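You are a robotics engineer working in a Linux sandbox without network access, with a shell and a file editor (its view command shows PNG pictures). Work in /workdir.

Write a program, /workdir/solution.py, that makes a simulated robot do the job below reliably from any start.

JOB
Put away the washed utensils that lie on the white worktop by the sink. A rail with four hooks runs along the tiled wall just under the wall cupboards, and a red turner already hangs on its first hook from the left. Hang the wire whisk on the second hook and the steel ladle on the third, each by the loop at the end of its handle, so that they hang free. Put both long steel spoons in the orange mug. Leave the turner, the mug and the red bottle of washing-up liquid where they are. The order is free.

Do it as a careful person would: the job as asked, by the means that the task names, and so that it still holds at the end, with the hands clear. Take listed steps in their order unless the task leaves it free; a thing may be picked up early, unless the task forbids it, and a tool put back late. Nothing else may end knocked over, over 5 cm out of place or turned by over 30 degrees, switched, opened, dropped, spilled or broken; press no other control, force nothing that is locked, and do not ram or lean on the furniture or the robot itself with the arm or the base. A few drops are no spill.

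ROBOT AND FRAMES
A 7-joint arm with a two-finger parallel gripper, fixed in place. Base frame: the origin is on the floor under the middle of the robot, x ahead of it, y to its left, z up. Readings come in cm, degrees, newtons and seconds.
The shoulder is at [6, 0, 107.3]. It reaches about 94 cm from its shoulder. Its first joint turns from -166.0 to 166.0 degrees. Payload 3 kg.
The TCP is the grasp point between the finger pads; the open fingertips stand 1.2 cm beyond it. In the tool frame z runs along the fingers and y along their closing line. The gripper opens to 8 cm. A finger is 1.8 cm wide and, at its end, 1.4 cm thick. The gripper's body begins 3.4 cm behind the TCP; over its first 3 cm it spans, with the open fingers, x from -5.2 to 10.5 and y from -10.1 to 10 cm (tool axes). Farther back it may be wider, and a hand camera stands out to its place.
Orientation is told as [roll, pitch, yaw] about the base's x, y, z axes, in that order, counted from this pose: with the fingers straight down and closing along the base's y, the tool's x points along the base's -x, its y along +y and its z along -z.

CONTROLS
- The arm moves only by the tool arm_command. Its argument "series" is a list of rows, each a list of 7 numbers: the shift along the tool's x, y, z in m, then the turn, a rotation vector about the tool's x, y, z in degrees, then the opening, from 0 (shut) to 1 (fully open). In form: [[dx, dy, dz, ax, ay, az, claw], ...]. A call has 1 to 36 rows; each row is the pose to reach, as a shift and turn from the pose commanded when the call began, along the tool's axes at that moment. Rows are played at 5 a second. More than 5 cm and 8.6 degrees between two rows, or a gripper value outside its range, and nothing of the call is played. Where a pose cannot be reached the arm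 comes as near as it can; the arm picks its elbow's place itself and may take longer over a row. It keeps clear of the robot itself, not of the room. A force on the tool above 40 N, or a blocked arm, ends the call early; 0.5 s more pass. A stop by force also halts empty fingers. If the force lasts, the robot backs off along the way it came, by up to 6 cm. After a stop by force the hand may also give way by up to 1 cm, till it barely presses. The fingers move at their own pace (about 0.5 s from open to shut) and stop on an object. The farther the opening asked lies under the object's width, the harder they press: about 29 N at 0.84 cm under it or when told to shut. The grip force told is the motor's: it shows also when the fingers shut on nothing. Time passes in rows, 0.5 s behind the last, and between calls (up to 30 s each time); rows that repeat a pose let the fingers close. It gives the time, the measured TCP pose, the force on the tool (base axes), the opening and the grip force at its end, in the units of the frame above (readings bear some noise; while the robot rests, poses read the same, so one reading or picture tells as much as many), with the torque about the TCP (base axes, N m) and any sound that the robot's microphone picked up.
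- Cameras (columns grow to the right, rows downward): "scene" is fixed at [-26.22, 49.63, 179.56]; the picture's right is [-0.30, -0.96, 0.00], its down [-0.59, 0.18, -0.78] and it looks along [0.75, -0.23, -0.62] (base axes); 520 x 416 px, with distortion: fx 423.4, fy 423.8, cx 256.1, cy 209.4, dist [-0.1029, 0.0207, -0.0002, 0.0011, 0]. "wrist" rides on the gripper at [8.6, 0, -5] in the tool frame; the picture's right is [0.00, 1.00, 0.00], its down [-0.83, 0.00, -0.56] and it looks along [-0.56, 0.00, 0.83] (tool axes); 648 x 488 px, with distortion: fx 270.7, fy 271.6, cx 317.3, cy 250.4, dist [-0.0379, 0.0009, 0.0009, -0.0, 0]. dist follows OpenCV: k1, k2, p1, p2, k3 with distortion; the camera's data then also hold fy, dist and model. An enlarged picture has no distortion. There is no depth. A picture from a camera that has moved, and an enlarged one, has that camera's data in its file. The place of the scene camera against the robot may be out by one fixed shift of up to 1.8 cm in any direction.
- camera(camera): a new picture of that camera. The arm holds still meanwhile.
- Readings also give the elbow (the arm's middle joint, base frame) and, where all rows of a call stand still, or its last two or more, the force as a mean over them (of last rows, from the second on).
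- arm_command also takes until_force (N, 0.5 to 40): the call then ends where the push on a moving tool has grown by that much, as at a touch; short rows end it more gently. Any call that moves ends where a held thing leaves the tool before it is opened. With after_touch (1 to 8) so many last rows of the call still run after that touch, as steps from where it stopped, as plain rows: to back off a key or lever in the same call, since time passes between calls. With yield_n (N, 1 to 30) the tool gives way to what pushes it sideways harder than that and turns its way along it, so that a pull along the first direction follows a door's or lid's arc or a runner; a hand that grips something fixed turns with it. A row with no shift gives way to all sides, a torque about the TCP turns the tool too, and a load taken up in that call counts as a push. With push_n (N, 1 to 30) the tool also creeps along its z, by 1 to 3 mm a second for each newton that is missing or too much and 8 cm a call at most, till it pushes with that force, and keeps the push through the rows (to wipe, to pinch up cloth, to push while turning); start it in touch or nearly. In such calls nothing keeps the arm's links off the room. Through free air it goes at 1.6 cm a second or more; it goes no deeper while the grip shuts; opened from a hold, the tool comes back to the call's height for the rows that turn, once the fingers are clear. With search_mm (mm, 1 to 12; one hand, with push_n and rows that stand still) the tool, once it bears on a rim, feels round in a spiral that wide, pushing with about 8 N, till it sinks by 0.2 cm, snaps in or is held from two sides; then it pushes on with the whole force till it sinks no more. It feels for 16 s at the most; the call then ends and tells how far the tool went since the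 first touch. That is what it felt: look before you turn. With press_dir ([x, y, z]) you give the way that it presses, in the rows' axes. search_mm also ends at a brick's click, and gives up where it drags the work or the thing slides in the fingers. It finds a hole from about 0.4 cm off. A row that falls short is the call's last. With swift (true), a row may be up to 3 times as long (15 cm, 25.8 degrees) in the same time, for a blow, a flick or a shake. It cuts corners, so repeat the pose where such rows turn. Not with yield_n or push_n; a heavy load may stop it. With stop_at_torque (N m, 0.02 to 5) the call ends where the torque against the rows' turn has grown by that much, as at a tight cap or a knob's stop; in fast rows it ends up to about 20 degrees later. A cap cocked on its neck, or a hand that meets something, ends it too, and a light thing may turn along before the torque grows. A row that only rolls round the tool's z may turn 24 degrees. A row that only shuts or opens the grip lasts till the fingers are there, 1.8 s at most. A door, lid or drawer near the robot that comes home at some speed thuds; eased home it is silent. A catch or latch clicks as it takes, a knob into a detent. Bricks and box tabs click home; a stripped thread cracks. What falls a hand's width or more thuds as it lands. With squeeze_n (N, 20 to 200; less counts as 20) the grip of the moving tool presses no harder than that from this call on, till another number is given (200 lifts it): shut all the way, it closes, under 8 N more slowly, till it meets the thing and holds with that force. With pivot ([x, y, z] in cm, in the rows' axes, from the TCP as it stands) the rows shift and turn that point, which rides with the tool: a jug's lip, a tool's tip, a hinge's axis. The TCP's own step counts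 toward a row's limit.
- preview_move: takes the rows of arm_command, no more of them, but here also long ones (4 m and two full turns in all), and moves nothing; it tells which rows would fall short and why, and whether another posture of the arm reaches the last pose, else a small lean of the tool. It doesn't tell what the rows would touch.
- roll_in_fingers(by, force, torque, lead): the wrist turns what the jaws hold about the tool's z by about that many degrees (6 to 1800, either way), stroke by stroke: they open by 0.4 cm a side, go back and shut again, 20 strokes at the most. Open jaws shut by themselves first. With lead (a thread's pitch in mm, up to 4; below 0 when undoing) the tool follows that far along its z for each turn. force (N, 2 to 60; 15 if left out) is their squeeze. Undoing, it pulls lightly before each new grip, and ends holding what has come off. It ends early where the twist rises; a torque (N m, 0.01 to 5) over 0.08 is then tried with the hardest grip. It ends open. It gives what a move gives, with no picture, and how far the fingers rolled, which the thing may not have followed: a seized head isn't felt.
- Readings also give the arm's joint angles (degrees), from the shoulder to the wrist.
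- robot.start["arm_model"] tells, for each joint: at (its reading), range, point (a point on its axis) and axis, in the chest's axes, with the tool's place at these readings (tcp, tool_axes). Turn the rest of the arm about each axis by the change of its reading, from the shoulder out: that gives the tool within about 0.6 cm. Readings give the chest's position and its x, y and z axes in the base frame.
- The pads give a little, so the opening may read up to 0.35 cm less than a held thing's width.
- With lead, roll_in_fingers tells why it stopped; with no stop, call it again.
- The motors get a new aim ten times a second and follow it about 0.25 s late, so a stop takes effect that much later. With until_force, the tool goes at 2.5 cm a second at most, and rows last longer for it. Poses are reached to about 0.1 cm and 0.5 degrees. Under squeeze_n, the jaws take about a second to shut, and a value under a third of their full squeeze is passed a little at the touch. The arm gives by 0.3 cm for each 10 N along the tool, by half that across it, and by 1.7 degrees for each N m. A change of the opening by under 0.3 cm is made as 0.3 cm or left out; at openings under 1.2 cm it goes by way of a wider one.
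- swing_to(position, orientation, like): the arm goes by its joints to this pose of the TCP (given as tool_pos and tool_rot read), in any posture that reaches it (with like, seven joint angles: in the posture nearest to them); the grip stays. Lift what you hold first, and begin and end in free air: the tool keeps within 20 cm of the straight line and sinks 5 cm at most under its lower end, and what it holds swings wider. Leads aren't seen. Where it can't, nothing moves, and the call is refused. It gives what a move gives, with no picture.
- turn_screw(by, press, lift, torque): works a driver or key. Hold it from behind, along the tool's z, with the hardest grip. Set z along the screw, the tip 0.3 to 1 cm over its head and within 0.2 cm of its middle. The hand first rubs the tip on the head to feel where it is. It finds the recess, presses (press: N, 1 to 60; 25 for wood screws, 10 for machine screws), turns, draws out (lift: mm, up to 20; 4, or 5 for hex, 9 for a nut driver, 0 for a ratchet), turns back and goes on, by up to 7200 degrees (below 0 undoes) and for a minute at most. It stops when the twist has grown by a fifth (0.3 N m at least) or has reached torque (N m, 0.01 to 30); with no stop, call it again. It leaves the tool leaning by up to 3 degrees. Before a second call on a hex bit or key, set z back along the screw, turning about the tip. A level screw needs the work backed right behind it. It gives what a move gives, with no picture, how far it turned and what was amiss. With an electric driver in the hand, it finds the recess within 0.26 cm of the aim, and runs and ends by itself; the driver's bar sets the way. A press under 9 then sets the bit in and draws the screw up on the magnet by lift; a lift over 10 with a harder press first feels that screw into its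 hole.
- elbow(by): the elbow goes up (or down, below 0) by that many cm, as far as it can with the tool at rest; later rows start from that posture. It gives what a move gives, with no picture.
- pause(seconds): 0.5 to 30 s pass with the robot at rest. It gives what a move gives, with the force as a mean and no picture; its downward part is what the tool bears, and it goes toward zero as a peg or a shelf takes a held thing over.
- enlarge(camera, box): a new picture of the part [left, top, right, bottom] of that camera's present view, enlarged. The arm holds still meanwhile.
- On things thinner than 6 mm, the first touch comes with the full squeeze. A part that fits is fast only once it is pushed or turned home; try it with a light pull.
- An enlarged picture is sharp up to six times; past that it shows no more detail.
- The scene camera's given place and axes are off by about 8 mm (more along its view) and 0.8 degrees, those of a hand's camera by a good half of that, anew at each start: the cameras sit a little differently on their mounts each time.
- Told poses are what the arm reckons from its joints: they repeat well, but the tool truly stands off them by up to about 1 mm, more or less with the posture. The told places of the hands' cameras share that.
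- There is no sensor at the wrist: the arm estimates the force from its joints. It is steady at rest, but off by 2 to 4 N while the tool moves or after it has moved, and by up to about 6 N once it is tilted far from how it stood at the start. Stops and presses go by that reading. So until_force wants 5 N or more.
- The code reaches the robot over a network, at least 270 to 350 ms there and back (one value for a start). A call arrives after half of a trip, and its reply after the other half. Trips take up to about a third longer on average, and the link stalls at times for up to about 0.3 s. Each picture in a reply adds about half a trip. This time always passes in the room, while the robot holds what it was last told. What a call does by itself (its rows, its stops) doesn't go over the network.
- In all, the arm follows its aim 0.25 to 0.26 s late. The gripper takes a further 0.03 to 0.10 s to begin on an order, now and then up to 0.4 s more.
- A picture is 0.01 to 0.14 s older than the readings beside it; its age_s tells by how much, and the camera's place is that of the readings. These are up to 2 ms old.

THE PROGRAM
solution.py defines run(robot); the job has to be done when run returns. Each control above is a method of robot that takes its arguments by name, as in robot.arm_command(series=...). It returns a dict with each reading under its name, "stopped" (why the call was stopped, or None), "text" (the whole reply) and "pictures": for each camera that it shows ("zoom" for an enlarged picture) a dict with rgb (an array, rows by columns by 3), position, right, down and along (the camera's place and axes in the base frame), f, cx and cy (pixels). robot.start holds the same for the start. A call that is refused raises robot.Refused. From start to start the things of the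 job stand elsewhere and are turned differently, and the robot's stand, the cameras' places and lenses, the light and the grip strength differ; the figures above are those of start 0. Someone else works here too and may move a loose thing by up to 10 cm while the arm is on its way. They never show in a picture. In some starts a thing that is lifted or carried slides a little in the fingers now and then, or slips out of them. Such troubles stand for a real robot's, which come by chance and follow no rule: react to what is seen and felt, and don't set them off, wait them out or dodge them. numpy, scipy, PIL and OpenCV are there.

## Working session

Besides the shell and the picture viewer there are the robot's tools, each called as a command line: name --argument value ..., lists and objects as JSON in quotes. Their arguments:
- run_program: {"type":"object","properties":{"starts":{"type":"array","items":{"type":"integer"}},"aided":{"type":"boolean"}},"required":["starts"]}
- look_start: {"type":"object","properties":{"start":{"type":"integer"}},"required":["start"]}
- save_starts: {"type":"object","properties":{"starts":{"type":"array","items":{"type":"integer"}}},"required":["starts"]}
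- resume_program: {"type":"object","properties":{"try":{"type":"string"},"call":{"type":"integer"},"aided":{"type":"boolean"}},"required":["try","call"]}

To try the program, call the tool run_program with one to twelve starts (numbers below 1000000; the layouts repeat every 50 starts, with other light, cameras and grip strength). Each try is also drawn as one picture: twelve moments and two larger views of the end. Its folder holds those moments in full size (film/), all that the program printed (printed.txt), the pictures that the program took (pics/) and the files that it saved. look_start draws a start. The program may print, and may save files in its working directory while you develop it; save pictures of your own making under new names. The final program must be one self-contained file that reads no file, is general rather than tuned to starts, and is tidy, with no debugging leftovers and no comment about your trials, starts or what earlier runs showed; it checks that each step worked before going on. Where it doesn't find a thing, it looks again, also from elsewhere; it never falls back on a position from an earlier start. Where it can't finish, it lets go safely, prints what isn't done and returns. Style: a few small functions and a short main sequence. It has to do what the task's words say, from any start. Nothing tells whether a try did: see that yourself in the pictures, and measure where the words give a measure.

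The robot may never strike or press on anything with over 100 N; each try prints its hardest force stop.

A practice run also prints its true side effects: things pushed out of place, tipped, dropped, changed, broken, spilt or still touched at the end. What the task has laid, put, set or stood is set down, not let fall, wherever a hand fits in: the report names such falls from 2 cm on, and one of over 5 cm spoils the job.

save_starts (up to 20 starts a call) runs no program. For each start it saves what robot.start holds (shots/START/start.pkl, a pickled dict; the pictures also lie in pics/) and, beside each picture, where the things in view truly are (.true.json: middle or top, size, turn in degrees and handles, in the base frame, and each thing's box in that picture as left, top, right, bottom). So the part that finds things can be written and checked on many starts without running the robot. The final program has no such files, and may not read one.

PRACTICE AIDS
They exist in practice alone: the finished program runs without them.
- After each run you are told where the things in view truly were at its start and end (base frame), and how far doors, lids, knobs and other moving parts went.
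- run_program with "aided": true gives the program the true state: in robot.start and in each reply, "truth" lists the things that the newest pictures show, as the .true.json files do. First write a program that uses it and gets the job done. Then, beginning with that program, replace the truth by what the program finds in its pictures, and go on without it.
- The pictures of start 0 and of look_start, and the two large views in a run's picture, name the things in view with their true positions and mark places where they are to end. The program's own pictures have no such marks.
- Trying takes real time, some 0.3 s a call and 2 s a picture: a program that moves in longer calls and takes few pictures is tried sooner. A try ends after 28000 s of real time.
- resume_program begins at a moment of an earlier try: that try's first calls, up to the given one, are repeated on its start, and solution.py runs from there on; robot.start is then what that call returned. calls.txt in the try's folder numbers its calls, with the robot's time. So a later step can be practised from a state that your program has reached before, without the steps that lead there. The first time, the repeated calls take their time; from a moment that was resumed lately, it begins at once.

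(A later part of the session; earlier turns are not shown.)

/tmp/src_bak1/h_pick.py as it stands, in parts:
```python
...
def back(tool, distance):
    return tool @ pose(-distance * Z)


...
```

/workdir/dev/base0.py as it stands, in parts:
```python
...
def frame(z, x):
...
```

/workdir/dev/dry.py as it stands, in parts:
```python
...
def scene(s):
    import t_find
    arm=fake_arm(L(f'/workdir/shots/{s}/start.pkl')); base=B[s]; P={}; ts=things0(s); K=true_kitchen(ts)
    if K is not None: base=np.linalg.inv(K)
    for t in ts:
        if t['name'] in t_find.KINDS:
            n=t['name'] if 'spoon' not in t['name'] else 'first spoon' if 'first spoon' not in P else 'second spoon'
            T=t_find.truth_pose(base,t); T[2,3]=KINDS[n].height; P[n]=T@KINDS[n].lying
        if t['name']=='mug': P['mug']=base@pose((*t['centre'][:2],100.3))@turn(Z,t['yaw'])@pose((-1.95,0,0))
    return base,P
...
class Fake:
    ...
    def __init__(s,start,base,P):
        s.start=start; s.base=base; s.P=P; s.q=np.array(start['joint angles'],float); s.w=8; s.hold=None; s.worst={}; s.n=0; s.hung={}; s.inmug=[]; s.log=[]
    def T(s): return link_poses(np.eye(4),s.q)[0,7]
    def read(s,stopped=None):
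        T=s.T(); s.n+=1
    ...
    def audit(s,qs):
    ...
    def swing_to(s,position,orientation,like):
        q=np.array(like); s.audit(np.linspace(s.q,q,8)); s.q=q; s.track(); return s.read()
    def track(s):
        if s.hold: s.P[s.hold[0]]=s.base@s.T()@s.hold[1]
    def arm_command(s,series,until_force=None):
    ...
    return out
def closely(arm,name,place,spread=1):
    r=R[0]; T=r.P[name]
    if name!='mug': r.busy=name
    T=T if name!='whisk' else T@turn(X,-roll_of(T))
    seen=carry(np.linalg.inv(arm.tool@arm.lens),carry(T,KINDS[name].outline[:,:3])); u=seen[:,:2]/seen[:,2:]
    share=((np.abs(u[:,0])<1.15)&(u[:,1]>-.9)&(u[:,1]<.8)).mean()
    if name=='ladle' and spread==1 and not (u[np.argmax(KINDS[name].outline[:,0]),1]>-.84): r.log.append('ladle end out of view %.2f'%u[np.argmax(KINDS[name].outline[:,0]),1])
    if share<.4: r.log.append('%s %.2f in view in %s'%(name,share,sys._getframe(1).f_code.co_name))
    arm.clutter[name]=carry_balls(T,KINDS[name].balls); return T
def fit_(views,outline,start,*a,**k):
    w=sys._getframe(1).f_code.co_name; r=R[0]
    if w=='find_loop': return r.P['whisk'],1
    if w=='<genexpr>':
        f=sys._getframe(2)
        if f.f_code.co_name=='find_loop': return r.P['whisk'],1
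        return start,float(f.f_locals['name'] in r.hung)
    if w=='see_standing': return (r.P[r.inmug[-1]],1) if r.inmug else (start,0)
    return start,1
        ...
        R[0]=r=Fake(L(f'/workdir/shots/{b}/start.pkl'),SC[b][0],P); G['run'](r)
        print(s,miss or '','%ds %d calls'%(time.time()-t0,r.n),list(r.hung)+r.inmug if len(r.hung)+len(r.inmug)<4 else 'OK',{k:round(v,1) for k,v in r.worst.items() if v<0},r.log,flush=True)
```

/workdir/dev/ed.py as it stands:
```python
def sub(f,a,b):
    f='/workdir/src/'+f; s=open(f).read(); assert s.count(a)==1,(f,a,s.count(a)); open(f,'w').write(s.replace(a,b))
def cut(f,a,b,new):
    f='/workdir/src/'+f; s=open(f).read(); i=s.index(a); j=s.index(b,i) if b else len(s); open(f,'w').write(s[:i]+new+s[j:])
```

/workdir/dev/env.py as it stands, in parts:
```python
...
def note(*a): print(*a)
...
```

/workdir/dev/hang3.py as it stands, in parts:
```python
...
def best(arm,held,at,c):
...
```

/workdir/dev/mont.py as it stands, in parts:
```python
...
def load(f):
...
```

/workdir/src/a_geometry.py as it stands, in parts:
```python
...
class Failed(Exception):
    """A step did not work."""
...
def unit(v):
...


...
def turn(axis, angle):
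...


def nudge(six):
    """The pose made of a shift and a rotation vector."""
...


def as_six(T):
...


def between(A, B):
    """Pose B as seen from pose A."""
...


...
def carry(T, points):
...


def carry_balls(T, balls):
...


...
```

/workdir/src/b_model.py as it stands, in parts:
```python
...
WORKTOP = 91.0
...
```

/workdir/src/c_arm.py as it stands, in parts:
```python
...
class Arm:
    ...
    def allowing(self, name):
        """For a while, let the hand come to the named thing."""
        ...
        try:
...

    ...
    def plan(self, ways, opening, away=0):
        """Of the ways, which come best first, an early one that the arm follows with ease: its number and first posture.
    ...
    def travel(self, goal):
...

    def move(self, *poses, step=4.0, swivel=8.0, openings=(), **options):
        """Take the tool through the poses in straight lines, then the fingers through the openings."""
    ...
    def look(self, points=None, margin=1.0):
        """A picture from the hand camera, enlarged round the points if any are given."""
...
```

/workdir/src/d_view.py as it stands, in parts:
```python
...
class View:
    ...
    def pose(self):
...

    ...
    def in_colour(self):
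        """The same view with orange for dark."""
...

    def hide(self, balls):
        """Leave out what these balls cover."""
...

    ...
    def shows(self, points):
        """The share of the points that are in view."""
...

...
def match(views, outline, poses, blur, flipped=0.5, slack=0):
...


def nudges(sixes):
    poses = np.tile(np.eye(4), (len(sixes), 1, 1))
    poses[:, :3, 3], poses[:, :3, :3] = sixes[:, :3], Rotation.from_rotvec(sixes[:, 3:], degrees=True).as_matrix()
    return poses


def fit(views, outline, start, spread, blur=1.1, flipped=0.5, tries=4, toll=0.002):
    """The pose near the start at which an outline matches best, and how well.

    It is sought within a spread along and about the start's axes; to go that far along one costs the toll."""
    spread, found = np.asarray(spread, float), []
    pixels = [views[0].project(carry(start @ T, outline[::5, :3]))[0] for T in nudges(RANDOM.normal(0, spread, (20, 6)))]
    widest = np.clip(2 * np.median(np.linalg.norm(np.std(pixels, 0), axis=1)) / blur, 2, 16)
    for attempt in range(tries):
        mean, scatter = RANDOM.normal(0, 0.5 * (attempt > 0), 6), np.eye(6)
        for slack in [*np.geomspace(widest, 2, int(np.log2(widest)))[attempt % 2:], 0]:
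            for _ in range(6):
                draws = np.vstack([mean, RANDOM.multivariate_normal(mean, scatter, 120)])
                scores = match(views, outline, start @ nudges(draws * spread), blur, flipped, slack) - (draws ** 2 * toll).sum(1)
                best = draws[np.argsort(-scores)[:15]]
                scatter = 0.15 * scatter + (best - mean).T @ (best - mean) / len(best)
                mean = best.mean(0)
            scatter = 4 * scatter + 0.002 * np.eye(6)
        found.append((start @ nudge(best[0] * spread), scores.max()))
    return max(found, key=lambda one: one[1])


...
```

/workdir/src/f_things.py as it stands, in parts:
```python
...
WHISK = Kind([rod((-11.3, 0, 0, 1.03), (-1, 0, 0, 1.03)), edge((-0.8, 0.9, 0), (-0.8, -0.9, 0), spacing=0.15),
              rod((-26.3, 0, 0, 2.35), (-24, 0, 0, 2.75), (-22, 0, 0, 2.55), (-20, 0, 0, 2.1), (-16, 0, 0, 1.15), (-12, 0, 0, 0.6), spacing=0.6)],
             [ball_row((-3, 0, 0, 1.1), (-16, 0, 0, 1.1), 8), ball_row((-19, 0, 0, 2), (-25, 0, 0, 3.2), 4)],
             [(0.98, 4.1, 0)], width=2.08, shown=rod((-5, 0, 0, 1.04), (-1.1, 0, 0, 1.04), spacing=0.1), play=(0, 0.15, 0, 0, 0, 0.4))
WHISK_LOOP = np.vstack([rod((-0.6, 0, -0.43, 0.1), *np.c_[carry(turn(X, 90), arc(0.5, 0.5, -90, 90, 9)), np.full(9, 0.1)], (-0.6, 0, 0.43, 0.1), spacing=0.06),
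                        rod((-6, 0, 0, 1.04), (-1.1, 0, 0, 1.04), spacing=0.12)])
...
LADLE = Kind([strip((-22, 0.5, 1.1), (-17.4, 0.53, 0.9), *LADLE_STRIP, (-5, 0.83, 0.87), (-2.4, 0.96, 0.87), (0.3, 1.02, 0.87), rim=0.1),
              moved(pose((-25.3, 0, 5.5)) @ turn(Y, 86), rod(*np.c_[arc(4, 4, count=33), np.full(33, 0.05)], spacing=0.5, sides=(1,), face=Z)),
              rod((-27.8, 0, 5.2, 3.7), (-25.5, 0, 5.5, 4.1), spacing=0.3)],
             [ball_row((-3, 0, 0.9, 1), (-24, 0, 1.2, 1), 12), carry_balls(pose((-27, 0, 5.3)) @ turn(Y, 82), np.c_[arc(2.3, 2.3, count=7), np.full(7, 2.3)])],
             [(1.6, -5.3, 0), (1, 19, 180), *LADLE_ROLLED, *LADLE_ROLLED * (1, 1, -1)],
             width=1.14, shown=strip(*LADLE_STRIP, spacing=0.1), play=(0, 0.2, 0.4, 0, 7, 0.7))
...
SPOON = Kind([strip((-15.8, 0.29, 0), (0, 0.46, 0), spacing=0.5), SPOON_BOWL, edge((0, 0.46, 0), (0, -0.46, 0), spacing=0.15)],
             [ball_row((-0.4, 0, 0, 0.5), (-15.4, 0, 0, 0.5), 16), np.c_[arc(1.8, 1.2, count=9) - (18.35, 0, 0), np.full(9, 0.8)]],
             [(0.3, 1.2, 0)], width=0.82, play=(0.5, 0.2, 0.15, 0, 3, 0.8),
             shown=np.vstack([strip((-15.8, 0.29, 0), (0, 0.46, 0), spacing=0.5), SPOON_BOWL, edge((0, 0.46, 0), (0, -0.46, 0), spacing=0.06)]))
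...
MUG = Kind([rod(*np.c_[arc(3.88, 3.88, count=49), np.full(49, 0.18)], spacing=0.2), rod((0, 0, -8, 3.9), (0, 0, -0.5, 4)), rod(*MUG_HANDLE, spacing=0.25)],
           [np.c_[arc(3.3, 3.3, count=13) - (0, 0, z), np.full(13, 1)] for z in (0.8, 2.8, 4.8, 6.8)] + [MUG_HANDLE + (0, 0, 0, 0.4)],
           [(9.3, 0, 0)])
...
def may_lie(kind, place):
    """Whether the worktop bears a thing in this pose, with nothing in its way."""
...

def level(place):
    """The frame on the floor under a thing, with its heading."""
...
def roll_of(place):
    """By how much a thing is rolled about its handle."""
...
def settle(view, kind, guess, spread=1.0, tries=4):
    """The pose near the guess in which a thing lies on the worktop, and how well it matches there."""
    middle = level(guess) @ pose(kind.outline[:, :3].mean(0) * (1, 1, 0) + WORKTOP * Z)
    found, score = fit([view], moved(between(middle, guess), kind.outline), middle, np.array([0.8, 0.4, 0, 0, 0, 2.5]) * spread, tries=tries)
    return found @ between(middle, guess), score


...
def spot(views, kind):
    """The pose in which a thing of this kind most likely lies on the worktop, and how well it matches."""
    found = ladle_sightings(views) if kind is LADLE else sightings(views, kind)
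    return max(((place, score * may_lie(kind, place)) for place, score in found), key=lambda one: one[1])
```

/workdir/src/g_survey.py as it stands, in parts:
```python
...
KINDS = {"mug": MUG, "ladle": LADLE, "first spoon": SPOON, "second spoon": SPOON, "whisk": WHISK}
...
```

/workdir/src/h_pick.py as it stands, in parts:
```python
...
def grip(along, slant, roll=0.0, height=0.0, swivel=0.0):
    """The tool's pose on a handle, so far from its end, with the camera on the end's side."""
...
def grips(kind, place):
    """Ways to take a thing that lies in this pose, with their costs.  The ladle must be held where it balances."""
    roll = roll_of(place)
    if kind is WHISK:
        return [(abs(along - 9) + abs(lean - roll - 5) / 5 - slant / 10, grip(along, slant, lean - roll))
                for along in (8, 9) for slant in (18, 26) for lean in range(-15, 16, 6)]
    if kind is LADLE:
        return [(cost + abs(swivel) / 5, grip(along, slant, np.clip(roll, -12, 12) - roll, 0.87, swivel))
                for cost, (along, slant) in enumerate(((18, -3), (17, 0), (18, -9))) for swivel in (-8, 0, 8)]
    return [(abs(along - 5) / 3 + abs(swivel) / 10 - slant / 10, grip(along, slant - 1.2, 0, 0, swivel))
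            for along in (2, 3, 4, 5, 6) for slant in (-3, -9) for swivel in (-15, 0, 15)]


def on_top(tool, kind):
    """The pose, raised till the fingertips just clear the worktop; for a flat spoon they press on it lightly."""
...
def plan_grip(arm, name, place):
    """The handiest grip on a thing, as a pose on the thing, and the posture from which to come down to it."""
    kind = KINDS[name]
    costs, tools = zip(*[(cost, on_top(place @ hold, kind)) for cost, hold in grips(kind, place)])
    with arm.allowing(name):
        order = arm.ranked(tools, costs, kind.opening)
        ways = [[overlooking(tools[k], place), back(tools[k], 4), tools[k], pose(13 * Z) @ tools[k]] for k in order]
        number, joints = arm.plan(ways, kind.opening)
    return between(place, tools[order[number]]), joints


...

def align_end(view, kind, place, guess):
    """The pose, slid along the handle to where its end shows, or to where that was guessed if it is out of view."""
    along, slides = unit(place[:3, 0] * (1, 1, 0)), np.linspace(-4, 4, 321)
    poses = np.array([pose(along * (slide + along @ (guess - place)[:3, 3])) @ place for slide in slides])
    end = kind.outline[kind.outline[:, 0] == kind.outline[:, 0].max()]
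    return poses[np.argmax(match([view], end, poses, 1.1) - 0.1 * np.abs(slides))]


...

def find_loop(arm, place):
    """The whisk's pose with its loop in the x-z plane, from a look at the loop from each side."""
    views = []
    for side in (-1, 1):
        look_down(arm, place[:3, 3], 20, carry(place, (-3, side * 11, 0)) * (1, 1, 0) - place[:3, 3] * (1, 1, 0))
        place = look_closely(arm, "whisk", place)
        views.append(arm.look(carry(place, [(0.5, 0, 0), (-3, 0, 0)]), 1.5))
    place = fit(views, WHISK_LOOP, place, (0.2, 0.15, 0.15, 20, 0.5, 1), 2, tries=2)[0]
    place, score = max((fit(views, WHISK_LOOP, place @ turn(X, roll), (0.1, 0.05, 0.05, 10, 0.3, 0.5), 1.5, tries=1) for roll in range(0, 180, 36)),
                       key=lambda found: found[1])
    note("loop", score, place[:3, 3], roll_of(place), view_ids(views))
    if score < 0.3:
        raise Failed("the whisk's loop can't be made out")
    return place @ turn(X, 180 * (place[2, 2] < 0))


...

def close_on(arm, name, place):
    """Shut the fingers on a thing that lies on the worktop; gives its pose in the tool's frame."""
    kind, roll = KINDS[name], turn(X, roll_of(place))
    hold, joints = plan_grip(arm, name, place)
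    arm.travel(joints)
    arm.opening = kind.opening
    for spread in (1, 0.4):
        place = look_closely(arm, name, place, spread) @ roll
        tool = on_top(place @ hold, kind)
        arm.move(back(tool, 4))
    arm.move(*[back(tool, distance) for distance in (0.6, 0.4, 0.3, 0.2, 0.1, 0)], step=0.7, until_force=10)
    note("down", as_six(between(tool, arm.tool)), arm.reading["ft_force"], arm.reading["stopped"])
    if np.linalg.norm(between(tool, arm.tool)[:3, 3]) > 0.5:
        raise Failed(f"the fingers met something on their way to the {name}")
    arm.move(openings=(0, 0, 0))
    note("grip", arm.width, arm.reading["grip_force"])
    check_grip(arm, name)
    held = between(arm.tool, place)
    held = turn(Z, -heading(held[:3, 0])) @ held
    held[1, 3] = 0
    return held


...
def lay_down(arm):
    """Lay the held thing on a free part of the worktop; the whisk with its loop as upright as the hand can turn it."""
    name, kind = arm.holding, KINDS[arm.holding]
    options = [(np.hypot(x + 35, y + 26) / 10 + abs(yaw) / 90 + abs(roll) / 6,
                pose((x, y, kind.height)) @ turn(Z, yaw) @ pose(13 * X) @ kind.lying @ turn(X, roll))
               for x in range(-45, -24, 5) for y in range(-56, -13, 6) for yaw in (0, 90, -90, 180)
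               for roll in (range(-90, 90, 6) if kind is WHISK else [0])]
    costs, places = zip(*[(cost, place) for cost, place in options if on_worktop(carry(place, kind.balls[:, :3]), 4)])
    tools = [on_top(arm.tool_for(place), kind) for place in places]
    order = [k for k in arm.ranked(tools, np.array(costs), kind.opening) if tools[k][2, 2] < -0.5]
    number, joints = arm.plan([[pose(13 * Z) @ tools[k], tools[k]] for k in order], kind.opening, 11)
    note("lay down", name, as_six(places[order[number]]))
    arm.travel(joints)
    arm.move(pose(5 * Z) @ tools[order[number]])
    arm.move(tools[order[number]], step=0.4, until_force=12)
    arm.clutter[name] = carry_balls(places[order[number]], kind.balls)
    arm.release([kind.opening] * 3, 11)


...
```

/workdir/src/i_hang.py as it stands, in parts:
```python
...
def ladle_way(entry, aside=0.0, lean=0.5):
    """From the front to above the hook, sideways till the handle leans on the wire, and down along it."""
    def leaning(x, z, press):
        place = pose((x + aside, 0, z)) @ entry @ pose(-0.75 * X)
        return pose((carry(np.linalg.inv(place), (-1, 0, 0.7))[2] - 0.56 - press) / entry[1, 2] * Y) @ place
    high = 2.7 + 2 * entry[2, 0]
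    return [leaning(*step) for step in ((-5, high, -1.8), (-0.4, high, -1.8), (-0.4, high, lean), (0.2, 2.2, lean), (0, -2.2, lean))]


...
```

```bash
cd /workdir && cat dev/t_close2.py dev/t_close.py dev/env.py dev/t_roll.py dev/t_carry.py dev/t_calls.py; ls dev runs | head -150
```

```text
from t_close import *
for n,T,v in closeset():
    first=between(T,v.pose)[0,3]>-6; t=time.time()
    g=level(T)@pose((.4,-.3,0))@turn(Z,1)
    r=sorted([(*settle(v,LADLE,g@rest,1 if first else .4,2),round(roll_of(rest))) for rest in LADLE.rests],key=lambda r:-r[1]); P=r[0][0]
    score = match([v], LADLE.outline, P[None], 1.1, slack=2)[0] / max(v.shows(carry(P, LADLE.outline[:, :3])), 0.25)
    print(n,'first' if first else 'last ','%.0fs'%(time.time()-t),'roll %.0f'%roll_of(T),{k:round(float(s),2) for _,s,k in r[:3]},'%.2f'%score,carry(between(T,P),(-18,0,.87))-(-18,0,.87),flush=True)
from ladset import *
from fits import load_fits
if not os.path.exists('/tmp/close.pkl') if (os:=__import__('os')) else 0:
    out=[]
    for d in sorted(glob.glob('../runs/03[1-9]*')):
        arm,vs=load_run(d)
        for l in open(d+'/log.txt'):
            if 'close ladle' in l:
                i=int(l.split()[-1]); v=vs[i]; T=true_ladle(v)
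                if T is None or d.endswith('032_start53'): continue
                out.append((d[-11:]+' v%d'%i,T,{**v.__dict__,'arm':types.SimpleNamespace(base=v.base0,mount=v.mount0),'cache':{}}))
    pickle.dump(out,open('/tmp/close.pkl','wb'))
def closeset():
    out=[]
    for n,T,d in L('/tmp/close.pkl'):
        v=View.__new__(View); v.__dict__.update(d); out.append((n,T,v))
    return out
def rim(c=(-25.2,0,5.3),tilt=82,r=4.05): return moved(pose(c)@turn(Y,tilt),edge(*arc(r,r,count=33),spacing=.4))
if __name__=='__main__':
    C=[c for c in closeset() if between(c[1],c[2].pose)[0,3]>-6]; print(len(C)); ims=[];lab=[]
    for n,T,v in C:
        P,sc=settle(v,LADLE,T,.5,1)
        F,s2=fit([v],rim((0,0,0)),P@pose((-25.2,0,5.3)),(.6,.3,.3,0,3,0),tries=2,flipped=0)
        print(n,'%.0f'%roll_of(T),'%.2f'%sc,as_six(between(T,P))[[0,1,5]],'rim %.2f'%s2,as_six(between(T,F)),as_six(between(P,F))[:3])
        if len(ims)<12: ims.append(draw(v,rim((0,0,0)),F,draw(v,np.r_[LADLE.outline,rim()],P,col=(255,0,0)))); lab.append(n)
    mont(ims,'/workdir/v/a.png',4,480,360,labels=lab)
import sys,glob,pickle,json,time,types
sys.path.insert(0,'/workdir/dev')
from mont import mont
for _f in sorted(glob.glob('/workdir/src/[a-y]_*.py')): exec(compile(open(_f).read(),_f,'exec'))
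np.set_printoptions(precision=2,suppress=True,linewidth=200)
def L(f): return pickle.load(open(f,'rb'))
def things0(s):
    T={}
    for c in ('scene','wrist'):
        for t in json.load(open(f'/workdir/shots/{s}/pics/000_{c}.true.json'))['things']:
            T[(t['name'],tuple(t.get('centre',[0])))]=t
    return list(T.values())
def true_kitchen(ts):
    for t in ts:
        if 'hook' in t['name'] and 'top' in t:
            K=pose((*t['top'][:2],0))@turn(Z,t['yaw']+90)
            return K@pose(10*Y) if 'third' in t['name'] else K
def fake_arm(start): return Arm(types.SimpleNamespace(start=start))
def draw(view,outline,T,im=None,col=(0,255,0),rad=1):
    im=view.rgb.copy() if im is None else im
    P=carry(T,outline[:,:3]); t=outline[:,3:6]@T[:3,:3].T
    P=P+unit(np.cross(t,P-view.pose[:3,3]))*outline[:,6:7]
    for p in view.project(P)[0]:
        if np.abs(p).max()<3000: cv2.circle(im,(int(p[0]*16),int(p[1]*16)),int(rad*16),col,-1,cv2.LINE_AA,4)
    return im
def load_run(d):
    arm=fake_arm(L(d+'/start.pkl')); vs=[]
    for f in sorted(glob.glob(d+'/view*.pkl')):
        r=L(f); p=r['pic']; p['rgb']=cv2.imdecode(p['rgb'],1); arm.reading=r['reading']; arm.base=r['base']; arm.mount=r['mount']
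        v=View(arm,p); v.tag=r['tag']; v.reading=r['reading']; v.base0=r['base']; v.mount0=r['mount']; vs.append(v)
    return arm,vs
def rectv(view,T,xr,yr,ppc=60,gain=1,grid=1):
    xs=np.arange(xr[0],xr[1],1/ppc); ys=np.arange(yr[1],yr[0],-1/ppc)
    P=carry(T,np.stack([*np.meshgrid(xs,ys),np.zeros((len(ys),len(xs)))],-1))
    im=np.clip(view.sample(view.rgb,P)*float(gain),0,255).astype(np.uint8); ov=im.copy()
    if grid:
      for x in np.arange(np.ceil(xr[0]/grid)*grid,xr[1],grid):
        A=int(round((x-xr[0])*ppc)); cv2.line(ov,(A,0),(A,im.shape[0]),(0,255,255),1)
        for o in (im,ov): cv2.putText(o,'%g'%x,(A+2,12),0,.4,(255,0,0),1)
      for y in np.arange(np.ceil(yr[0]/grid)*grid,yr[1],grid):
        B=int(round((yr[1]-y)*ppc)); cv2.line(ov,(0,B),(im.shape[1],B),(0,255,255),1)
        for o in (im,ov): cv2.putText(o,'%g'%y,(2,B-2),0,.4,(255,0,0),1)
    return cv2.addWeighted(im,.7,ov,.3,0)
def note(*a): print(*a)
def view_ids(v): return ''
from t_calls import *
for d in sys.argv[1:]:
    last=None
    for c in calls(d):
        t=[t for t in c.get('truth',[]) if 'ladle' in t['name'] and 'centre' in t]
        if t and c['holding']!='ladle':
            t=t[0]; C,H=carry(c['base'],t['centre']),carry(c['base'],t['handles'][0]); yaw=t['yaw']+heading(c['base'][:3,0])
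            row=np.r_[np.array(t['centre']),t['handles'][0]]
            if last is None or np.abs(row-last).max()>.35: print(d,c['time_s'],c['who'],'centre',C,'handle',H,'yaw %.0f'%yaw,'tilt',t.get('tilt'),'size',t.get('size')); last=row
from t_calls import *
for d in sys.argv[1:]:
    seg=[];last=None
    for c in calls(d)+[dict(holding=None)]:
        if c['holding']!=last and seg:
            P=np.array(seg); print(d,last,'%.0fs'%(P[-1,0]-P[0,0]),len(P),'calls',' '.join('(%.0f %.0f %.0f)'%tuple(p[1:]) for p in P[::max(1,len(P)//9)])); seg=[]
        last=c['holding']
        if last: seg.append([c['time_s'],*carry(c['base']@toolof(c)@c['held'],[-(18 if last=='ladle' else 12),0,0])])
from env import *
def calls(d):
    C=[]
    with open(glob.glob('../runs/'+d.replace('_','_start'))[0]+'/calls.pkl','rb') as f:
        while True:
            try: C.append(pickle.load(f))
            except EOFError: return C
def toolof(c): return pose(c['tool_pos'],Rotation.from_euler('xyz',c['tool_rot'],degrees=True).as_matrix()@FINGERS_DOWN)
if __name__=='__main__':
  d,t0,t1,nm=sys.argv[1],float(sys.argv[2]),float(sys.argv[3]),sys.argv[4]
  np.set_printoptions(precision=1)
  for c in calls(d):
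    if t0<=c['time_s']<=t1:
        T=toolof(c); K=c['base']@T; Ti=np.linalg.inv(T)
        ts=[np.r_[carry(Ti,t['centre']),carry(Ti,t['handles'][0]) if t.get('handles') else []] for t in c.get('truth',[]) if nm in t['name'] and 'centre' in t]
        print(c['time_s'],c['who'],'at',K[:3,3],'up',K[2,:3],'w %.2f'%c['gripper_width'],c['grip_force'],c['ft_force'],np.array2string(min(ts,key=lambda p:np.linalg.norm(p[:3])),precision=2) if ts else '',(c['stopped'] or '')[:50])
dev:
base0.py
bases.pkl
d_view_old.txt
dbg.py
dry.py
ed.py
env.py
ex0.py
ex1.py
ex10.py
ex11.py
ex2.py
ex3.py
ex4.py
ex5.py
ex6.py
ex7.py
ex8.py
ex9.py
fits.py
full.py
hang1.py
hang2.py
hang3.py
held.pkl
heldset.py
ladleT.pkl
ladset.py
lastP.pkl
m0.py
mkset.py
mont.py
mount10.npy
mount2.npy
mount7.npy
old_kitchen.txt
r1.py
rect.py
scenes.pkl
show.py
t_17.py
t_23.py
t_along.py
t_base.py
t_box.py
t_cal.py
t_cal2.py
t_calls.py
t_carry.py
t_close.py
t_close2.py
t_dbg.py
t_end.py
t_find.py
t_find2.py
t_fit.py
t_fit2.py
t_gap.py
t_grasp.py
t_hang.py
t_hang2.py
t_hang3.py
t_he.py
t_he2.py
t_held0.py
t_held1.py
t_held2.py
t_held3.py
t_held4.py
t_hung.py
t_k2.py
t_k3.py
t_k4.py
t_kitchen.py
t_lad.py
t_lad2.py
t_lad3.py
t_lay.py
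t_lay2.py
t_m1.py
t_m2.py
t_m3.py
t_m4.py
t_m5.py
t_m6.py
t_mug.py
t_pad.py
t_pad2.py
t_pad3.py
t_patch.py
t_plan.py
t_prof.py
t_ref.py
t_roll.py
t_sil.py
t_sil2.py
t_sink.py
t_slide.py
t_spoon.py
t_spot.py
t_spot2.py
t_strip.py
t_surv.py
t_surv2.py
t_sw.py
t_sw2.py
t_v.py
truth.py
whiskT.pkl

runs:
002_start1
004_start3
005_start2
006_start2
007_start10
007_start18
007_start2
007_start7
008_start10
008_start2
008_start7
009_start0
009_start1
009_start6
010_start1
011_start1
012_start0
012_start1
012_start3
013_start3
013_start5
014_start16
014_start4
014_start6
015_start16
015_start18
015_start6
016_start16
017_start16
018_start16
019_start16
020_start16
021_start10
021_start16
021_start18
021_start6
022_start10
022_start16
```

```bash
cd /workdir/dev && cat > /tmp/e1.py <<'EOF'
from ed import *
sub('h_pick.py','''    roll = roll_of(place)
    if kind is WHISK:
        return''','''    if kind is WHISK:
        roll = roll_of(place)
        return''')
sub('h_pick.py','''        return [(cost + abs(swivel) / 5, grip(along, slant, np.clip(roll, -12, 12) - roll, 0.87, swivel))
                for cost, (along, slant) in enumerate(((18, -3), (17, 0), (18, -9))) for swivel in (-8, 0, 8)]''',
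'''        return [(cost + abs(swivel) / 5, grip(along, slant, 0, 0.87, swivel))
                for cost, (along, slant) in enumerate(((17.5, -3), (16.8, 0), (17.5, -9))) for swivel in (-8, 0, 8)]''')
sub('h_pick.py','''    kind = KINDS[name]
    costs, tools = zip(''','''    kind = KINDS[name]
    place = level(place) @ LADLE.rests[0] if kind is LADLE else place
    costs, tools = zip(''')
cut('h_pick.py','def align_end','def find_loop','''def align_end(view, place, guess):
    """A spoon's pose, slid along the handle to where its end shows, or to where that was guessed if it is out of view."""
    along, slides = unit(place[:3, 0] * (1, 1, 0)), np.linspace(-4, 4, 321)
    poses = np.array([pose(along * (slide + along @ (guess - place)[:3, 3])) @ place for slide in slides])
    return poses[np.argmax(match([view], SPOON.outline[SPOON.outline[:, 0] == 0], poses, 1.1) - 0.1 * np.abs(slides))]


def look_closely(arm, name, place, again=False):
    """Where a thing lies now, as seen from here, after a guess.  Looking again, from nearer, only tells how far aside."""
    kind = KINDS[name]
    spread, rests = ((0, 0.4, 0, 0, 0, 0.4), kind.rests[:1]) if again else (1, kind.rests)
    view = arm.look(carry(place, kind.outline[:, :3]), 0.8 if again else 2)
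    if arm.holding:
        view.hide(carry_balls(arm.tool @ arm.held, KINDS[arm.holding].balls))
    view = view.in_colour() if kind is MUG else view
    found, _ = best(settle(view, kind, level(place) @ rest, spread, 2 if len(rests) > 1 else 4) for rest in rests)
    score = match([view], kind.outline, found[None], 1.1, slack=2)[0] / max(view.shows(carry(found, kind.outline[:, :3])), 0.25)
    note("close", name, score, as_six(between(place, found)), roll_of(found), view.index)
    if score < 0.5:
        raise Failed(f"the {name} is no longer where it was seen")
    if kind is SPOON:
        found = align_end(view, found, place)
        note("end", between(place, found)[0, 3], view.shows(carry(found, [1.5 * X])))
    arm.clutter[name] = carry_balls(found, kind.balls)
    return found @ turn(X, roll_of(place)) if kind is WHISK else found


''')
sub('h_pick.py','''    place, score = max((fit(views, WHISK_LOOP, place @ turn(X, roll), (0.1, 0.05, 0.05, 10, 0.3, 0.5), 1.5, tries=1) for roll in range(0, 180, 36)),
                       key=lambda found: found[1])''','''    place, score = best(fit(views, WHISK_LOOP, place @ turn(X, roll), (0.1, 0.05, 0.05, 10, 0.3, 0.5), 1.5, tries=1) for roll in range(0, 180, 36))''')
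cut('h_pick.py','def close_on','    arm.move(*[back(tool, distance)','''def right_ladle(arm, place):
    """Roll the ladle back onto its handle: the shut fingertips press that down along the curve it makes as the bowl rolls."""
    angles, side = np.radians(np.linspace(abs(roll_of(place)), 0, 7)), np.sign(roll_of(place))
    asides = side * (3.1 * (angles[0] - angles) + 2.76 * (np.sin(angles) - np.sin(angles[0])))
    heights = WORKTOP + 3 + 0.55 * (np.maximum(np.cos(angles), 0) ** 2 + np.sin(angles)) - 2.76 * np.cos(angles)
    under = level(place @ pose((-17, 0, 0.87)))
    ways = [[under @ pose((0, aside, height)) @ grip(0, slant, swivel=swivel) @ pose(-1.2 * Z)
             for aside, height in [(0, heights[0] + 8), (0, heights[0] + 1.5), *zip(asides, heights)]] for slant in (0, -8) for swivel in (0, -15, 15)]
    with arm.allowing("ladle"):
        number, joints = arm.plan(ways, 0, 12)
    arm.travel(joints)
    arm.move(openings=(0, 0))
    arm.move(ways[number][1])
    arm.move(*ways[number][2:], step=0.3, until_force=12)
    note("righted", arm.reading["ft_force"], arm.reading["stopped"], (arm.tool - ways[number][-1])[:3, 3])
    arm.move(back(arm.aim, 12), step=1.5, openings=[8])
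    return level(place) @ turn(Z, -np.degrees(asides[-1] / 17)) @ LADLE.rests[0]


def come_over(arm, name, place):
    """Bring the hand over a thing; gives where that lies now, and the grip as a pose on it."""
    for _ in range(4):
        hold, joints = plan_grip(arm, name, place)
        arm.travel(joints)
        place = look_closely(arm, name, place)
        if name != "ladle" or abs(roll_of(place)) < 15:
            return place, hold
        place = right_ladle(arm, place)
    raise Failed("the ladle will not lie on its handle")


def close_on(arm, name, place):
    """Shut the fingers on a thing that lies on the worktop; gives its pose in the tool's frame."""
    kind = KINDS[name]
    place, hold = come_over(arm, name, place)
    arm.opening = kind.opening
    arm.move(back(on_top(place @ hold, kind), 4))
    place = look_closely(arm, name, place, again=True)
    tool = on_top(place @ hold, kind)
    arm.move(back(tool, 4))
''')
sub('h_pick.py','''pose((x, y, kind.height)) @ turn(Z, yaw) @ pose(13 * X) @ kind.lying @ turn(X, roll))''','''pose((x, y, 0)) @ turn(Z, yaw) @ pose(13 * X) @ kind.rests[0] @ turn(X, roll))''')
sub('f_things.py','''np.array([0.8, 0.4, 0, 0, 0, 2.5]) * spread''','''np.multiply((0.8, 0.4, 0, 0, 0, 2.5), spread)''')
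sub('f_things.py','''    return max(((place, score * may_lie(kind, place)) for place, score in found), key=lambda one: one[1])''','''    return best((place, score * may_lie(kind, place)) for place, score in found)''')
sub('d_view.py','''def nudges(sixes):''','''def best(found):
    """Of pairs of a pose and a score, that with the highest score."""
    return max(found, key=lambda one: one[1])


def nudges(sixes):''')
sub('d_view.py','''                best = draws[np.argsort(-scores)[:15]]
                scatter = 0.15 * scatter + (best - mean).T @ (best - mean) / len(best)
                mean = best.mean(0)''','''                elite = draws[np.argsort(-scores)[:15]]
                scatter = 0.15 * scatter + (elite - mean).T @ (elite - mean) / len(elite)
                mean = elite.mean(0)''')
sub('d_view.py','''nudge(best[0] * spread), scores.max()))
    return max(found, key=lambda one: one[1])''','''nudge(elite[0] * spread), scores.max()))
    return best(found)''')
sub('i_hang.py','high = 2.7 + 2 * entry[2, 0]','high = 3.1 + 2 * entry[2, 0]')
EOF
python /tmp/e1.py; grep -n "best" ../src/*.py | grep -v '"""'; grep -n "height\b\|lying" ../src/*.py | grep "kind\.\|SPOON\.\|LADLE\.\|WHISK\."; grep -h "close " ../runs/03[12]*/log.txt | awk '{print $3,$4,$5}' | sort | awk '{k=$1; v=($1=="first"||$1=="second")?$3:$2; a[k]=a[k]" "v} END{for(k in a) print k, a[k]}'
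```

```text
../src/c_arm.py:131:                    best = np.argmin(costs + 99 * (rooms <= 0.3))
../src/c_arm.py:132:                    options.append((costs[best] + len(options) / 10, number, paths[best][0]))
../src/d_view.py:93:        pixels, best = np.clip(pixels, -999, 9999).astype(np.float32), -9
../src/d_view.py:98:            best = np.maximum(best, (np.maximum(rise, -flipped * rise) - skew) * (1 - (k / (slack + 2)) ** 2))
../src/d_view.py:99:        return best
../src/d_view.py:149:                best = draws[np.argsort(-scores)[:15]]
../src/d_view.py:150:                scatter = 0.15 * scatter + (best - mean).T @ (best - mean) / len(best)
../src/d_view.py:151:                mean = best.mean(0)
../src/d_view.py:153:        found.append((start @ nudge(best[0] * spread), scores.max()))
../src/d_view.py:166:    best, best_yaw = np.zeros(grid.shape[:2]), np.zeros(grid.shape[:2])
../src/d_view.py:175:        best_yaw[scores > best] = yaw
../src/d_view.py:176:        best = np.maximum(best, scores)
../src/d_view.py:179:        j, i = cv2.minMaxLoc(best)[3]
../src/d_view.py:180:        found.append(pose(grid[i, j]) @ turn(Z, best_yaw[i, j]))
../src/d_view.py:181:        cv2.circle(best, (j, i), 8, 0, -1)
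../src/h_pick.py:107:    best = np.argmax(scores - 0.05 * np.abs(grid[:, 0, 0]))
../src/h_pick.py:108:    return grid[best, 0, 0] + 0.02, scores[best]
../src/h_pick.py:173:                pose((x, y, kind.height)) @ turn(Z, yaw) @ pose(13 * X) @ kind.lying @ turn(X, roll))
first  0.66 0.72 0.76 0.76 0.76 0.78 0.78 0.81 0.81 0.82 0.82 0.84 0.85 0.87 0.87 0.87 0.88 0.89 0.89 0.90 0.91 0.91 0.91 0.94 0.94 0.94 0.94 0.95 0.95 0.95 0.98 0.99 1.01 1.21
ladle  0.12 0.16 0.28 0.28 0.28 0.47 0.55 0.56 0.57 0.57 0.58 0.58 0.58 0.61 0.61 0.61 0.61 0.62 0.62 0.64 0.64 0.65 0.65 0.66 0.66 0.66 0.67 0.67 0.69 0.69 0.70 0.70 0.71 0.71 0.71 0.71 0.71 0.72 0.72 0.73 0.73 0.74 0.74 0.75 0.75 0.78 0.80 0.84 0.87 0.87 0.88 0.89 0.90 0.90 0.90 0.91 0.92 0.92 0.92 0.92 0.95 0.95 1.04
second  0.68 0.68 0.69 0.72 0.72 0.73 0.74 0.74 0.74 0.77 0.78 0.78 0.80 0.81 0.84 0.85 0.87 0.87 0.88 0.90 0.91 0.91 0.93 0.94 0.95 0.97 0.98 1.01 1.03 1.05 1.06 1.06 1.07 1.09 1.17
whisk  0.05 0.11 0.26 0.46 0.46 0.55 0.57 0.58 0.60 0.61 0.61 0.63 0.64 0.64 0.64 0.64 0.65 0.65 0.65 0.66 0.66 0.66 0.67 0.67 0.67 0.68 0.68 0.69 0.69 0.69 0.69 0.70 0.73 0.73 0.74 0.77 0.79 0.79 0.79 0.79 0.80 0.81 0.81 0.81 0.82 0.82 0.83 0.84 0.84 0.85 0.85 0.85 0.86 0.86 0.87 0.88 0.88 0.88 0.88 0.90 0.90 0.91 0.92 0.93 0.93 0.95 0.97
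mug  0.71 0.76 0.77 0.77 0.78 0.79 0.79 0.80 0.80 0.83 0.84 0.85 0.86 0.87 0.87 0.89 0.89 0.89 0.92 0.93 0.93 0.94 0.95 1.00 1.01 1.07Traceback (most recent call last):
  File "/tmp/e1.py", line 1, in <module>
    from ed import *
ModuleNotFoundError: No module named 'ed'
```

```bash
cd /workdir/dev && sed -i 's/= best(/= likeliest(/; s/return best(/return likeliest(/; s/def best(found)/def likeliest(found)/' /tmp/e1.py && PYTHONPATH=. python /tmp/e1.py && grep -n "likeliest(" ../src/*.py | cut -c1-150
sed -i 's/T=t_find.truth_pose(base,t); T\[2,3\]=KINDS\[n\].height; P\[n\]=T@KINDS\[n\].lying/P[n]=level(t_find.truth_pose(base,t))@KINDS[n].rests[0]/; s/def closely(arm,name,place,spread=1):/def closely(arm,name,place,again=False):/; s/    T=T if name!=.whisk. else T@turn(X,-roll_of(T))//; s/if name==.ladle. and spread==1 and not/if name=="ladle" and not again and not/' dry.py; OMP_NUM_THREADS=1 OPENBLAS_NUM_THREADS=1 python dry.py 0 4
```

```text
../src/d_view.py:130:def likeliest(found):
../src/d_view.py:159:    return likeliest(found)
../src/f_things.py:131:    return likeliest((place, score * may_lie(kind, place)) for place, score in found)
../src/h_pick.py:69:    found, _ = likeliest(settle(view, kind, level(place) @ rest, spread, 2 if len(rests) > 1 else 4) for rest in rests)
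../src/h_pick.py:89:    place, score = likeliest(fit(views, WHISK_LOOP, place @ turn(X, roll), (0.1, 0.05, 0.05, 10, 0.3, 0.5), 1.5, tries=1) for rollTraceback (most recent call last):
  File "/workdir/dev/dry.py", line 120, in <module>
    R[0]=r=Fake(L(f'/workdir/shots/{b}/start.pkl'),SC[b][0],P); G['run'](r)
                                                                ~~~~~~~~^^^
  File "/workdir/src/k_job.py", line 67, in run
    work_through(arm, places, stowed, tries)
    ~~~~~~~~~~~~^^^^^^^^^^^^^^^^^^^^^^^^^^^^
  File "/workdir/src/k_job.py", line 53, in work_through
    (put_on_hook if name in HOOKS else put_in_mug)(arm, name, places, stowed)
    ~~~~~~~~~~~~~~~~~~~~~~~~~~~~~~~~~~~~~~~~~~~~~~^^^^^^^^^^^^^^^^^^^^^^^^^^^
  File "/workdir/src/k_job.py", line 12, in put_on_hook
    pick(arm, name, places.pop(name))
    ~~~~^^^^^^^^^^^^^^^^^^^^^^^^^^^^^
  File "/workdir/src/h_pick.py", line 191, in pick
    place = find_loop(arm, place)
  File "/workdir/src/h_pick.py", line 89, in find_loop
    place, score = likeliest(fit(views, WHISK_LOOP, place @ turn(X, roll), (0.1, 0.05, 0.05, 10, 0.3, 0.5), 1.5, tries=1) for roll in range(0, 180, 36))
                   ~~~~~~~~~^^^^^^^^^^^^^^^^^^^^^^^^^^^^^^^^^^^^^^^^^^^^^^^^^^^^^^^^^^^^^^^^^^^^^^^^^^^^^^^^^^^^^^^^^^^^^^^^^^^^^^^^^^^^^^^^^^^^^^^^^^^^
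  File "/workdir/src/d_view.py", line 132, in likeliest
    return max(found, key=lambda one: one[1])
  File "/workdir/src/h_pick.py", line 89, in <genexpr>
    place, score = likeliest(fit(views, WHISK_LOOP, place @ turn(X, roll), (0.1, 0.05, 0.05, 10, 0.3, 0.5), 1.5, tries=1) for roll in range(0, 180, 36))
                             ~~~^^^^^^^^^^^^^^^^^^^^^^^^^^^^^^^^^^^^^^^^^^^^^^^^^^^^^^^^^^^^^^^^^^^^^^^^^^^^^^^^^^^^^^^^^
  File "/workdir/dev/dry.py", line 98, in fit_
    return start,float(f.f_locals['name'] in r.hung)
                       ~~~~~~~~~~^^^^^^^^
KeyError: "local variable ''name'' is not defined"
```

```bash
cd /workdir/dev && python - <<'EOF'
s=open('dry.py').read()
s=s.replace("if f.f_code.co_name=='find_loop': return r.P['whisk'],1","if f.f_code.co_name=='likeliest': return r.P['whisk'],1")
open('dry.py','w').write(s)
EOF
export OMP_NUM_THREADS=1 OPENBLAS_NUM_THREADS=1; python dry.py 0 3 & python dry.py 3 6; wait; python t_carry.py 031_50 032_54 032_56 2>&1 | head -30; ls ../runs | grep "03[12]"
```

```text
3  16s 241 calls OK {} ['slide second spoon']
0  26s 258 calls OK {} ['slide first spoon']
4  21s 245 calls OK {} []
1  25s 251 calls OK {} []
5  26s 268 calls OK {} ['slide second spoon']
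2  20s 282 calls OK {} ['slide first spoon']
Traceback (most recent call last):
  File "/workdir/dev/t_carry.py", line 4, in <module>
    for c in calls(d)+[dict(holding=None)]:
             ~~~~~^^^
  File "/workdir/dev/t_calls.py", line 4, in calls
    with open(glob.glob('../runs/'+d.replace('_','_start'))[0]+'/calls.pkl','rb') as f:
              ~~~~~~~~~~~~~~~~~~~~~~~~~~~~~~~~~~~~~~~~~~~~~^^^
IndexError: list index out of range
031_start55
031_start64
031_start68
031_start72
031_start73
031_start76
032_start51
032_start53
032_start54
032_start56
032_start57
032_start58
032_start59
032_start60
```

```bash
cd /workdir/dev && python - <<'EOF'
s=open('dry.py').read()
s=s.replace("q=np.array(like); s.audit(np.linspace(s.q,q,8)); s.q=q; s.track(); return s.read()",
"q=np.array(like); s.audit(np.linspace(s.q,q,8)); s.q=q; s.track()\n        if s.hold: s.carried.setdefault(s.hold[0],[]).append(carry(s.P[s.hold[0]],(-18 if s.hold[0]=='ladle' else -12,0,0)))\n        return s.read()")
s=s.replace("s.log=[]\n","s.log=[]; s.carried={}\n")
s=s.replace("r.log,flush=True)","r.log,flush=True)\n        if os.environ.get('C'): print('    ',' | '.join('%s %d calls ymax %.0f xmin %.0f zmax %.0f end %s'%(n[:6],len(p),np.max(p,0)[1],np.min(p,0)[0],np.max(p,0)[2],p[-1].round()) for n,p in r.carried.items()),flush=True)")
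open('dry.py','w').write(s)
EOF
export OMP_NUM_THREADS=1 OPENBLAS_NUM_THREADS=1 C=1; python dry.py 0 8 > /tmp/o1 & python dry.py 8 16 > /tmp/o2; wait; cat /tmp/o1 /tmp/o2; python - <<'EOF'
import pickle,numpy as np
np.set_printoptions(precision=0,suppress=True,linewidth=200)
SC=pickle.load(open('/workdir/dev/scenes.pkl','rb'))
for n in SC[0][1]:
    p=np.array([(P[n]@[-12*(n!='mug'),0,0,1])[:2] for b,P in SC if n in P]); print(n,p.mean(0),p.min(0),p.max(0))
EOF
```

```text
0  22s 258 calls OK {} ['slide first spoon']
     whisk 7 calls ymax -8 xmin -20 zmax 136 end [-15.  -8. 136.] | ladle 15 calls ymax -6 xmin -38 zmax 131 end [-12.  -6. 131.] | second 4 calls ymax -47 xmin -48 zmax 111 end [-44. -52. 111.] | first  15 calls ymax -51 xmin -57 zmax 115 end [-39. -51. 111.]
1  22s 251 calls OK {} []
     whisk 8 calls ymax -11 xmin -32 zmax 137 end [-12. -11. 137.] | ladle 15 calls ymax -7 xmin -39 zmax 130 end [-11.  -7. 130.] | first  12 calls ymax -39 xmin -49 zmax 111 end [-49. -44. 109.] | second 11 calls ymax -38 xmin -55 zmax 114 end [-55. -48. 111.]
2  20s 282 calls OK {} ['slide first spoon']
     whisk 8 calls ymax -8 xmin -28 zmax 136 end [-15.  -8. 136.] | ladle 16 calls ymax -3 xmin -39 zmax 131 end [-12.  -6. 131.] | second 8 calls ymax -56 xmin -59 zmax 111 end [-57. -65. 111.] | first  12 calls ymax -50 xmin -59 zmax 111 end [-59. -69. 111.]
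3  13s 241 calls OK {} ['slide second spoon']
     whisk 8 calls ymax -8 xmin -32 zmax 137 end [-15.  -8. 137.] | ladle 14 calls ymax -4 xmin -39 zmax 131 end [-12.  -5. 131.] | first  14 calls ymax -56 xmin -53 zmax 111 end [-53. -61. 111.] | second 2 calls ymax -53 xmin -52 zmax 111 end [-52. -61. 111.]
4  18s 245 calls OK {} []
     whisk 8 calls ymax -8 xmin -33 zmax 137 end [-15.  -8. 137.] | ladle 15 calls ymax -4 xmin -38 zmax 131 end [-12.  -5. 131.] | second 10 calls ymax -34 xmin -38 zmax 111 end [-38. -47. 110.] | first  15 calls ymax -48 xmin -41 zmax 111 end [-41. -50. 111.]
5  24s 268 calls OK {} ['slide second spoon']
     whisk 8 calls ymax -8 xmin -29 zmax 136 end [-15.  -8. 136.] | ladle 16 calls ymax -7 xmin -39 zmax 130 end [-11.  -7. 130.] | first  16 calls ymax -49 xmin -51 zmax 111 end [-51. -62. 111.] | second 3 calls ymax -30 xmin -50 zmax 111 end [-50. -62. 111.]
6  30s 250 calls OK {} []
     whisk 5 calls ymax -8 xmin -30 zmax 136 end [-15.  -8. 136.] | ladle 14 calls ymax -7 xmin -39 zmax 130 end [-11.  -7. 130.] | first  12 calls ymax -49 xmin -51 zmax 124 end [-51. -54. 111.] | second 10 calls ymax -47 xmin -50 zmax 120 end [-50. -54. 111.]
7  18s 239 calls OK {} []
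     whisk 7 calls ymax -8 xmin -22 zmax 136 end [-15.  -8. 136.] | ladle 14 calls ymax -4 xmin -38 zmax 131 end [-12.  -5. 131.] | first  13 calls ymax -38 xmin -62 zmax 114 end [-62. -65. 111.] | second 6 calls ymax -42 xmin -61 zmax 114 end [-61. -64. 111.]
8  20s 244 calls OK {} ['slide second spoon']
     whisk 5 calls ymax -8 xmin -27 zmax 136 end [-15.  -8. 136.] | ladle 15 calls ymax -7 xmin -39 zmax 130 end [-11.  -7. 130.] | first  13 calls ymax -45 xmin -46 zmax 111 end [-46. -51. 111.] | second 4 calls ymax -34 xmin -42 zmax 113 end [-42. -50. 111.]
9  19s 240 calls OK {} ['slide first spoon', 'slide second spoon']
     whisk 8 calls ymax -8 xmin -25 zmax 136 end [-15.  -8. 136.] | ladle 16 calls ymax -8 xmin -45 zmax 130 end [-11.  -8. 130.] | first  2 calls ymax -49 xmin -52 zmax 111 end [-52. -53. 111.] | second 2 calls ymax -48 xmin -48 zmax 111 end [-48. -52. 111.]
10  25s 237 calls OK {'free_hand': np.float64(-0.0), 'swing_to': np.float64(-0.0)} ['slide first spoon']
     whisk 8 calls ymax -12 xmin -32 zmax 137 end [ -9. -14. 137.] | ladle 15 calls ymax -7 xmin -39 zmax 130 end [-11.  -7. 130.] | second 9 calls ymax -36 xmin -44 zmax 110 end [-44. -40. 110.] | first  2 calls ymax -35 xmin -44 zmax 111 end [-44. -42. 111.]
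11  20s 262 calls OK {} ['slide first spoon']
     whisk 8 calls ymax -11 xmin -32 zmax 137 end [-12. -11. 137.] | ladle 15 calls ymax -4 xmin -39 zmax 132 end [-13.  -4. 132.] | second 13 calls ymax -42 xmin -51 zmax 111 end [-51. -54. 111.] | first  15 calls ymax -54 xmin -47 zmax 112 end [-45. -54. 112.]
12  16s 219 calls OK {} []
     whisk 6 calls ymax -8 xmin -27 zmax 136 end [-15.  -8. 136.] | ladle 14 calls ymax -4 xmin -38 zmax 131 end [-12.  -5. 131.] | second 4 calls ymax -43 xmin -51 zmax 110 end [-51. -49. 110.] | first  12 calls ymax -32 xmin -41 zmax 123 end [-41. -32. 111.]
13  26s 258 calls OK {} ['slide first spoon', 'slide second spoon']
     whisk 5 calls ymax -8 xmin -30 zmax 136 end [-15.  -8. 136.] | ladle 15 calls ymax -5 xmin -39 zmax 131 end [-12.  -6. 131.] | first  16 calls ymax -49 xmin -48 zmax 112 end [-41. -49. 112.] | second 8 calls ymax -41 xmin -51 zmax 111 end [-39. -49. 111.]
14  25s 248 calls OK {} ['slide second spoon']
     whisk 5 calls ymax -11 xmin -23 zmax 137 end [-12. -11. 137.] | ladle 16 calls ymax -7 xmin -39 zmax 130 end [-11.  -7. 130.] | first  8 calls ymax -52 xmin -64 zmax 123 end [-64. -71. 110.] | second 9 calls ymax -53 xmin -67 zmax 131 end [-61. -70. 111.]
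15  20s 246 calls OK {} ['slide first spoon']
     whisk 7 calls ymax -8 xmin -26 zmax 136 end [-15.  -8. 136.] | ladle 14 calls ymax -4 xmin -33 zmax 131 end [-12.  -5. 131.] | second 14 calls ymax -46 xmin -50 zmax 111 end [-48. -52. 111.] | first  14 calls ymax -52 xmin -48 zmax 113 end [-48. -52. 111.]
first spoon [-43. -46.] [-51. -59.] [-25. -35.]
mug [-44. -67.] [-52. -80.] [-32. -42.]
whisk [-33. -12.] [-40. -15.] [-21.  -9.]
ladle [-34. -24.] [-40. -28.] [-28. -22.]
second spoon [-38. -43.] [-52. -56.] [-21. -34.]
```

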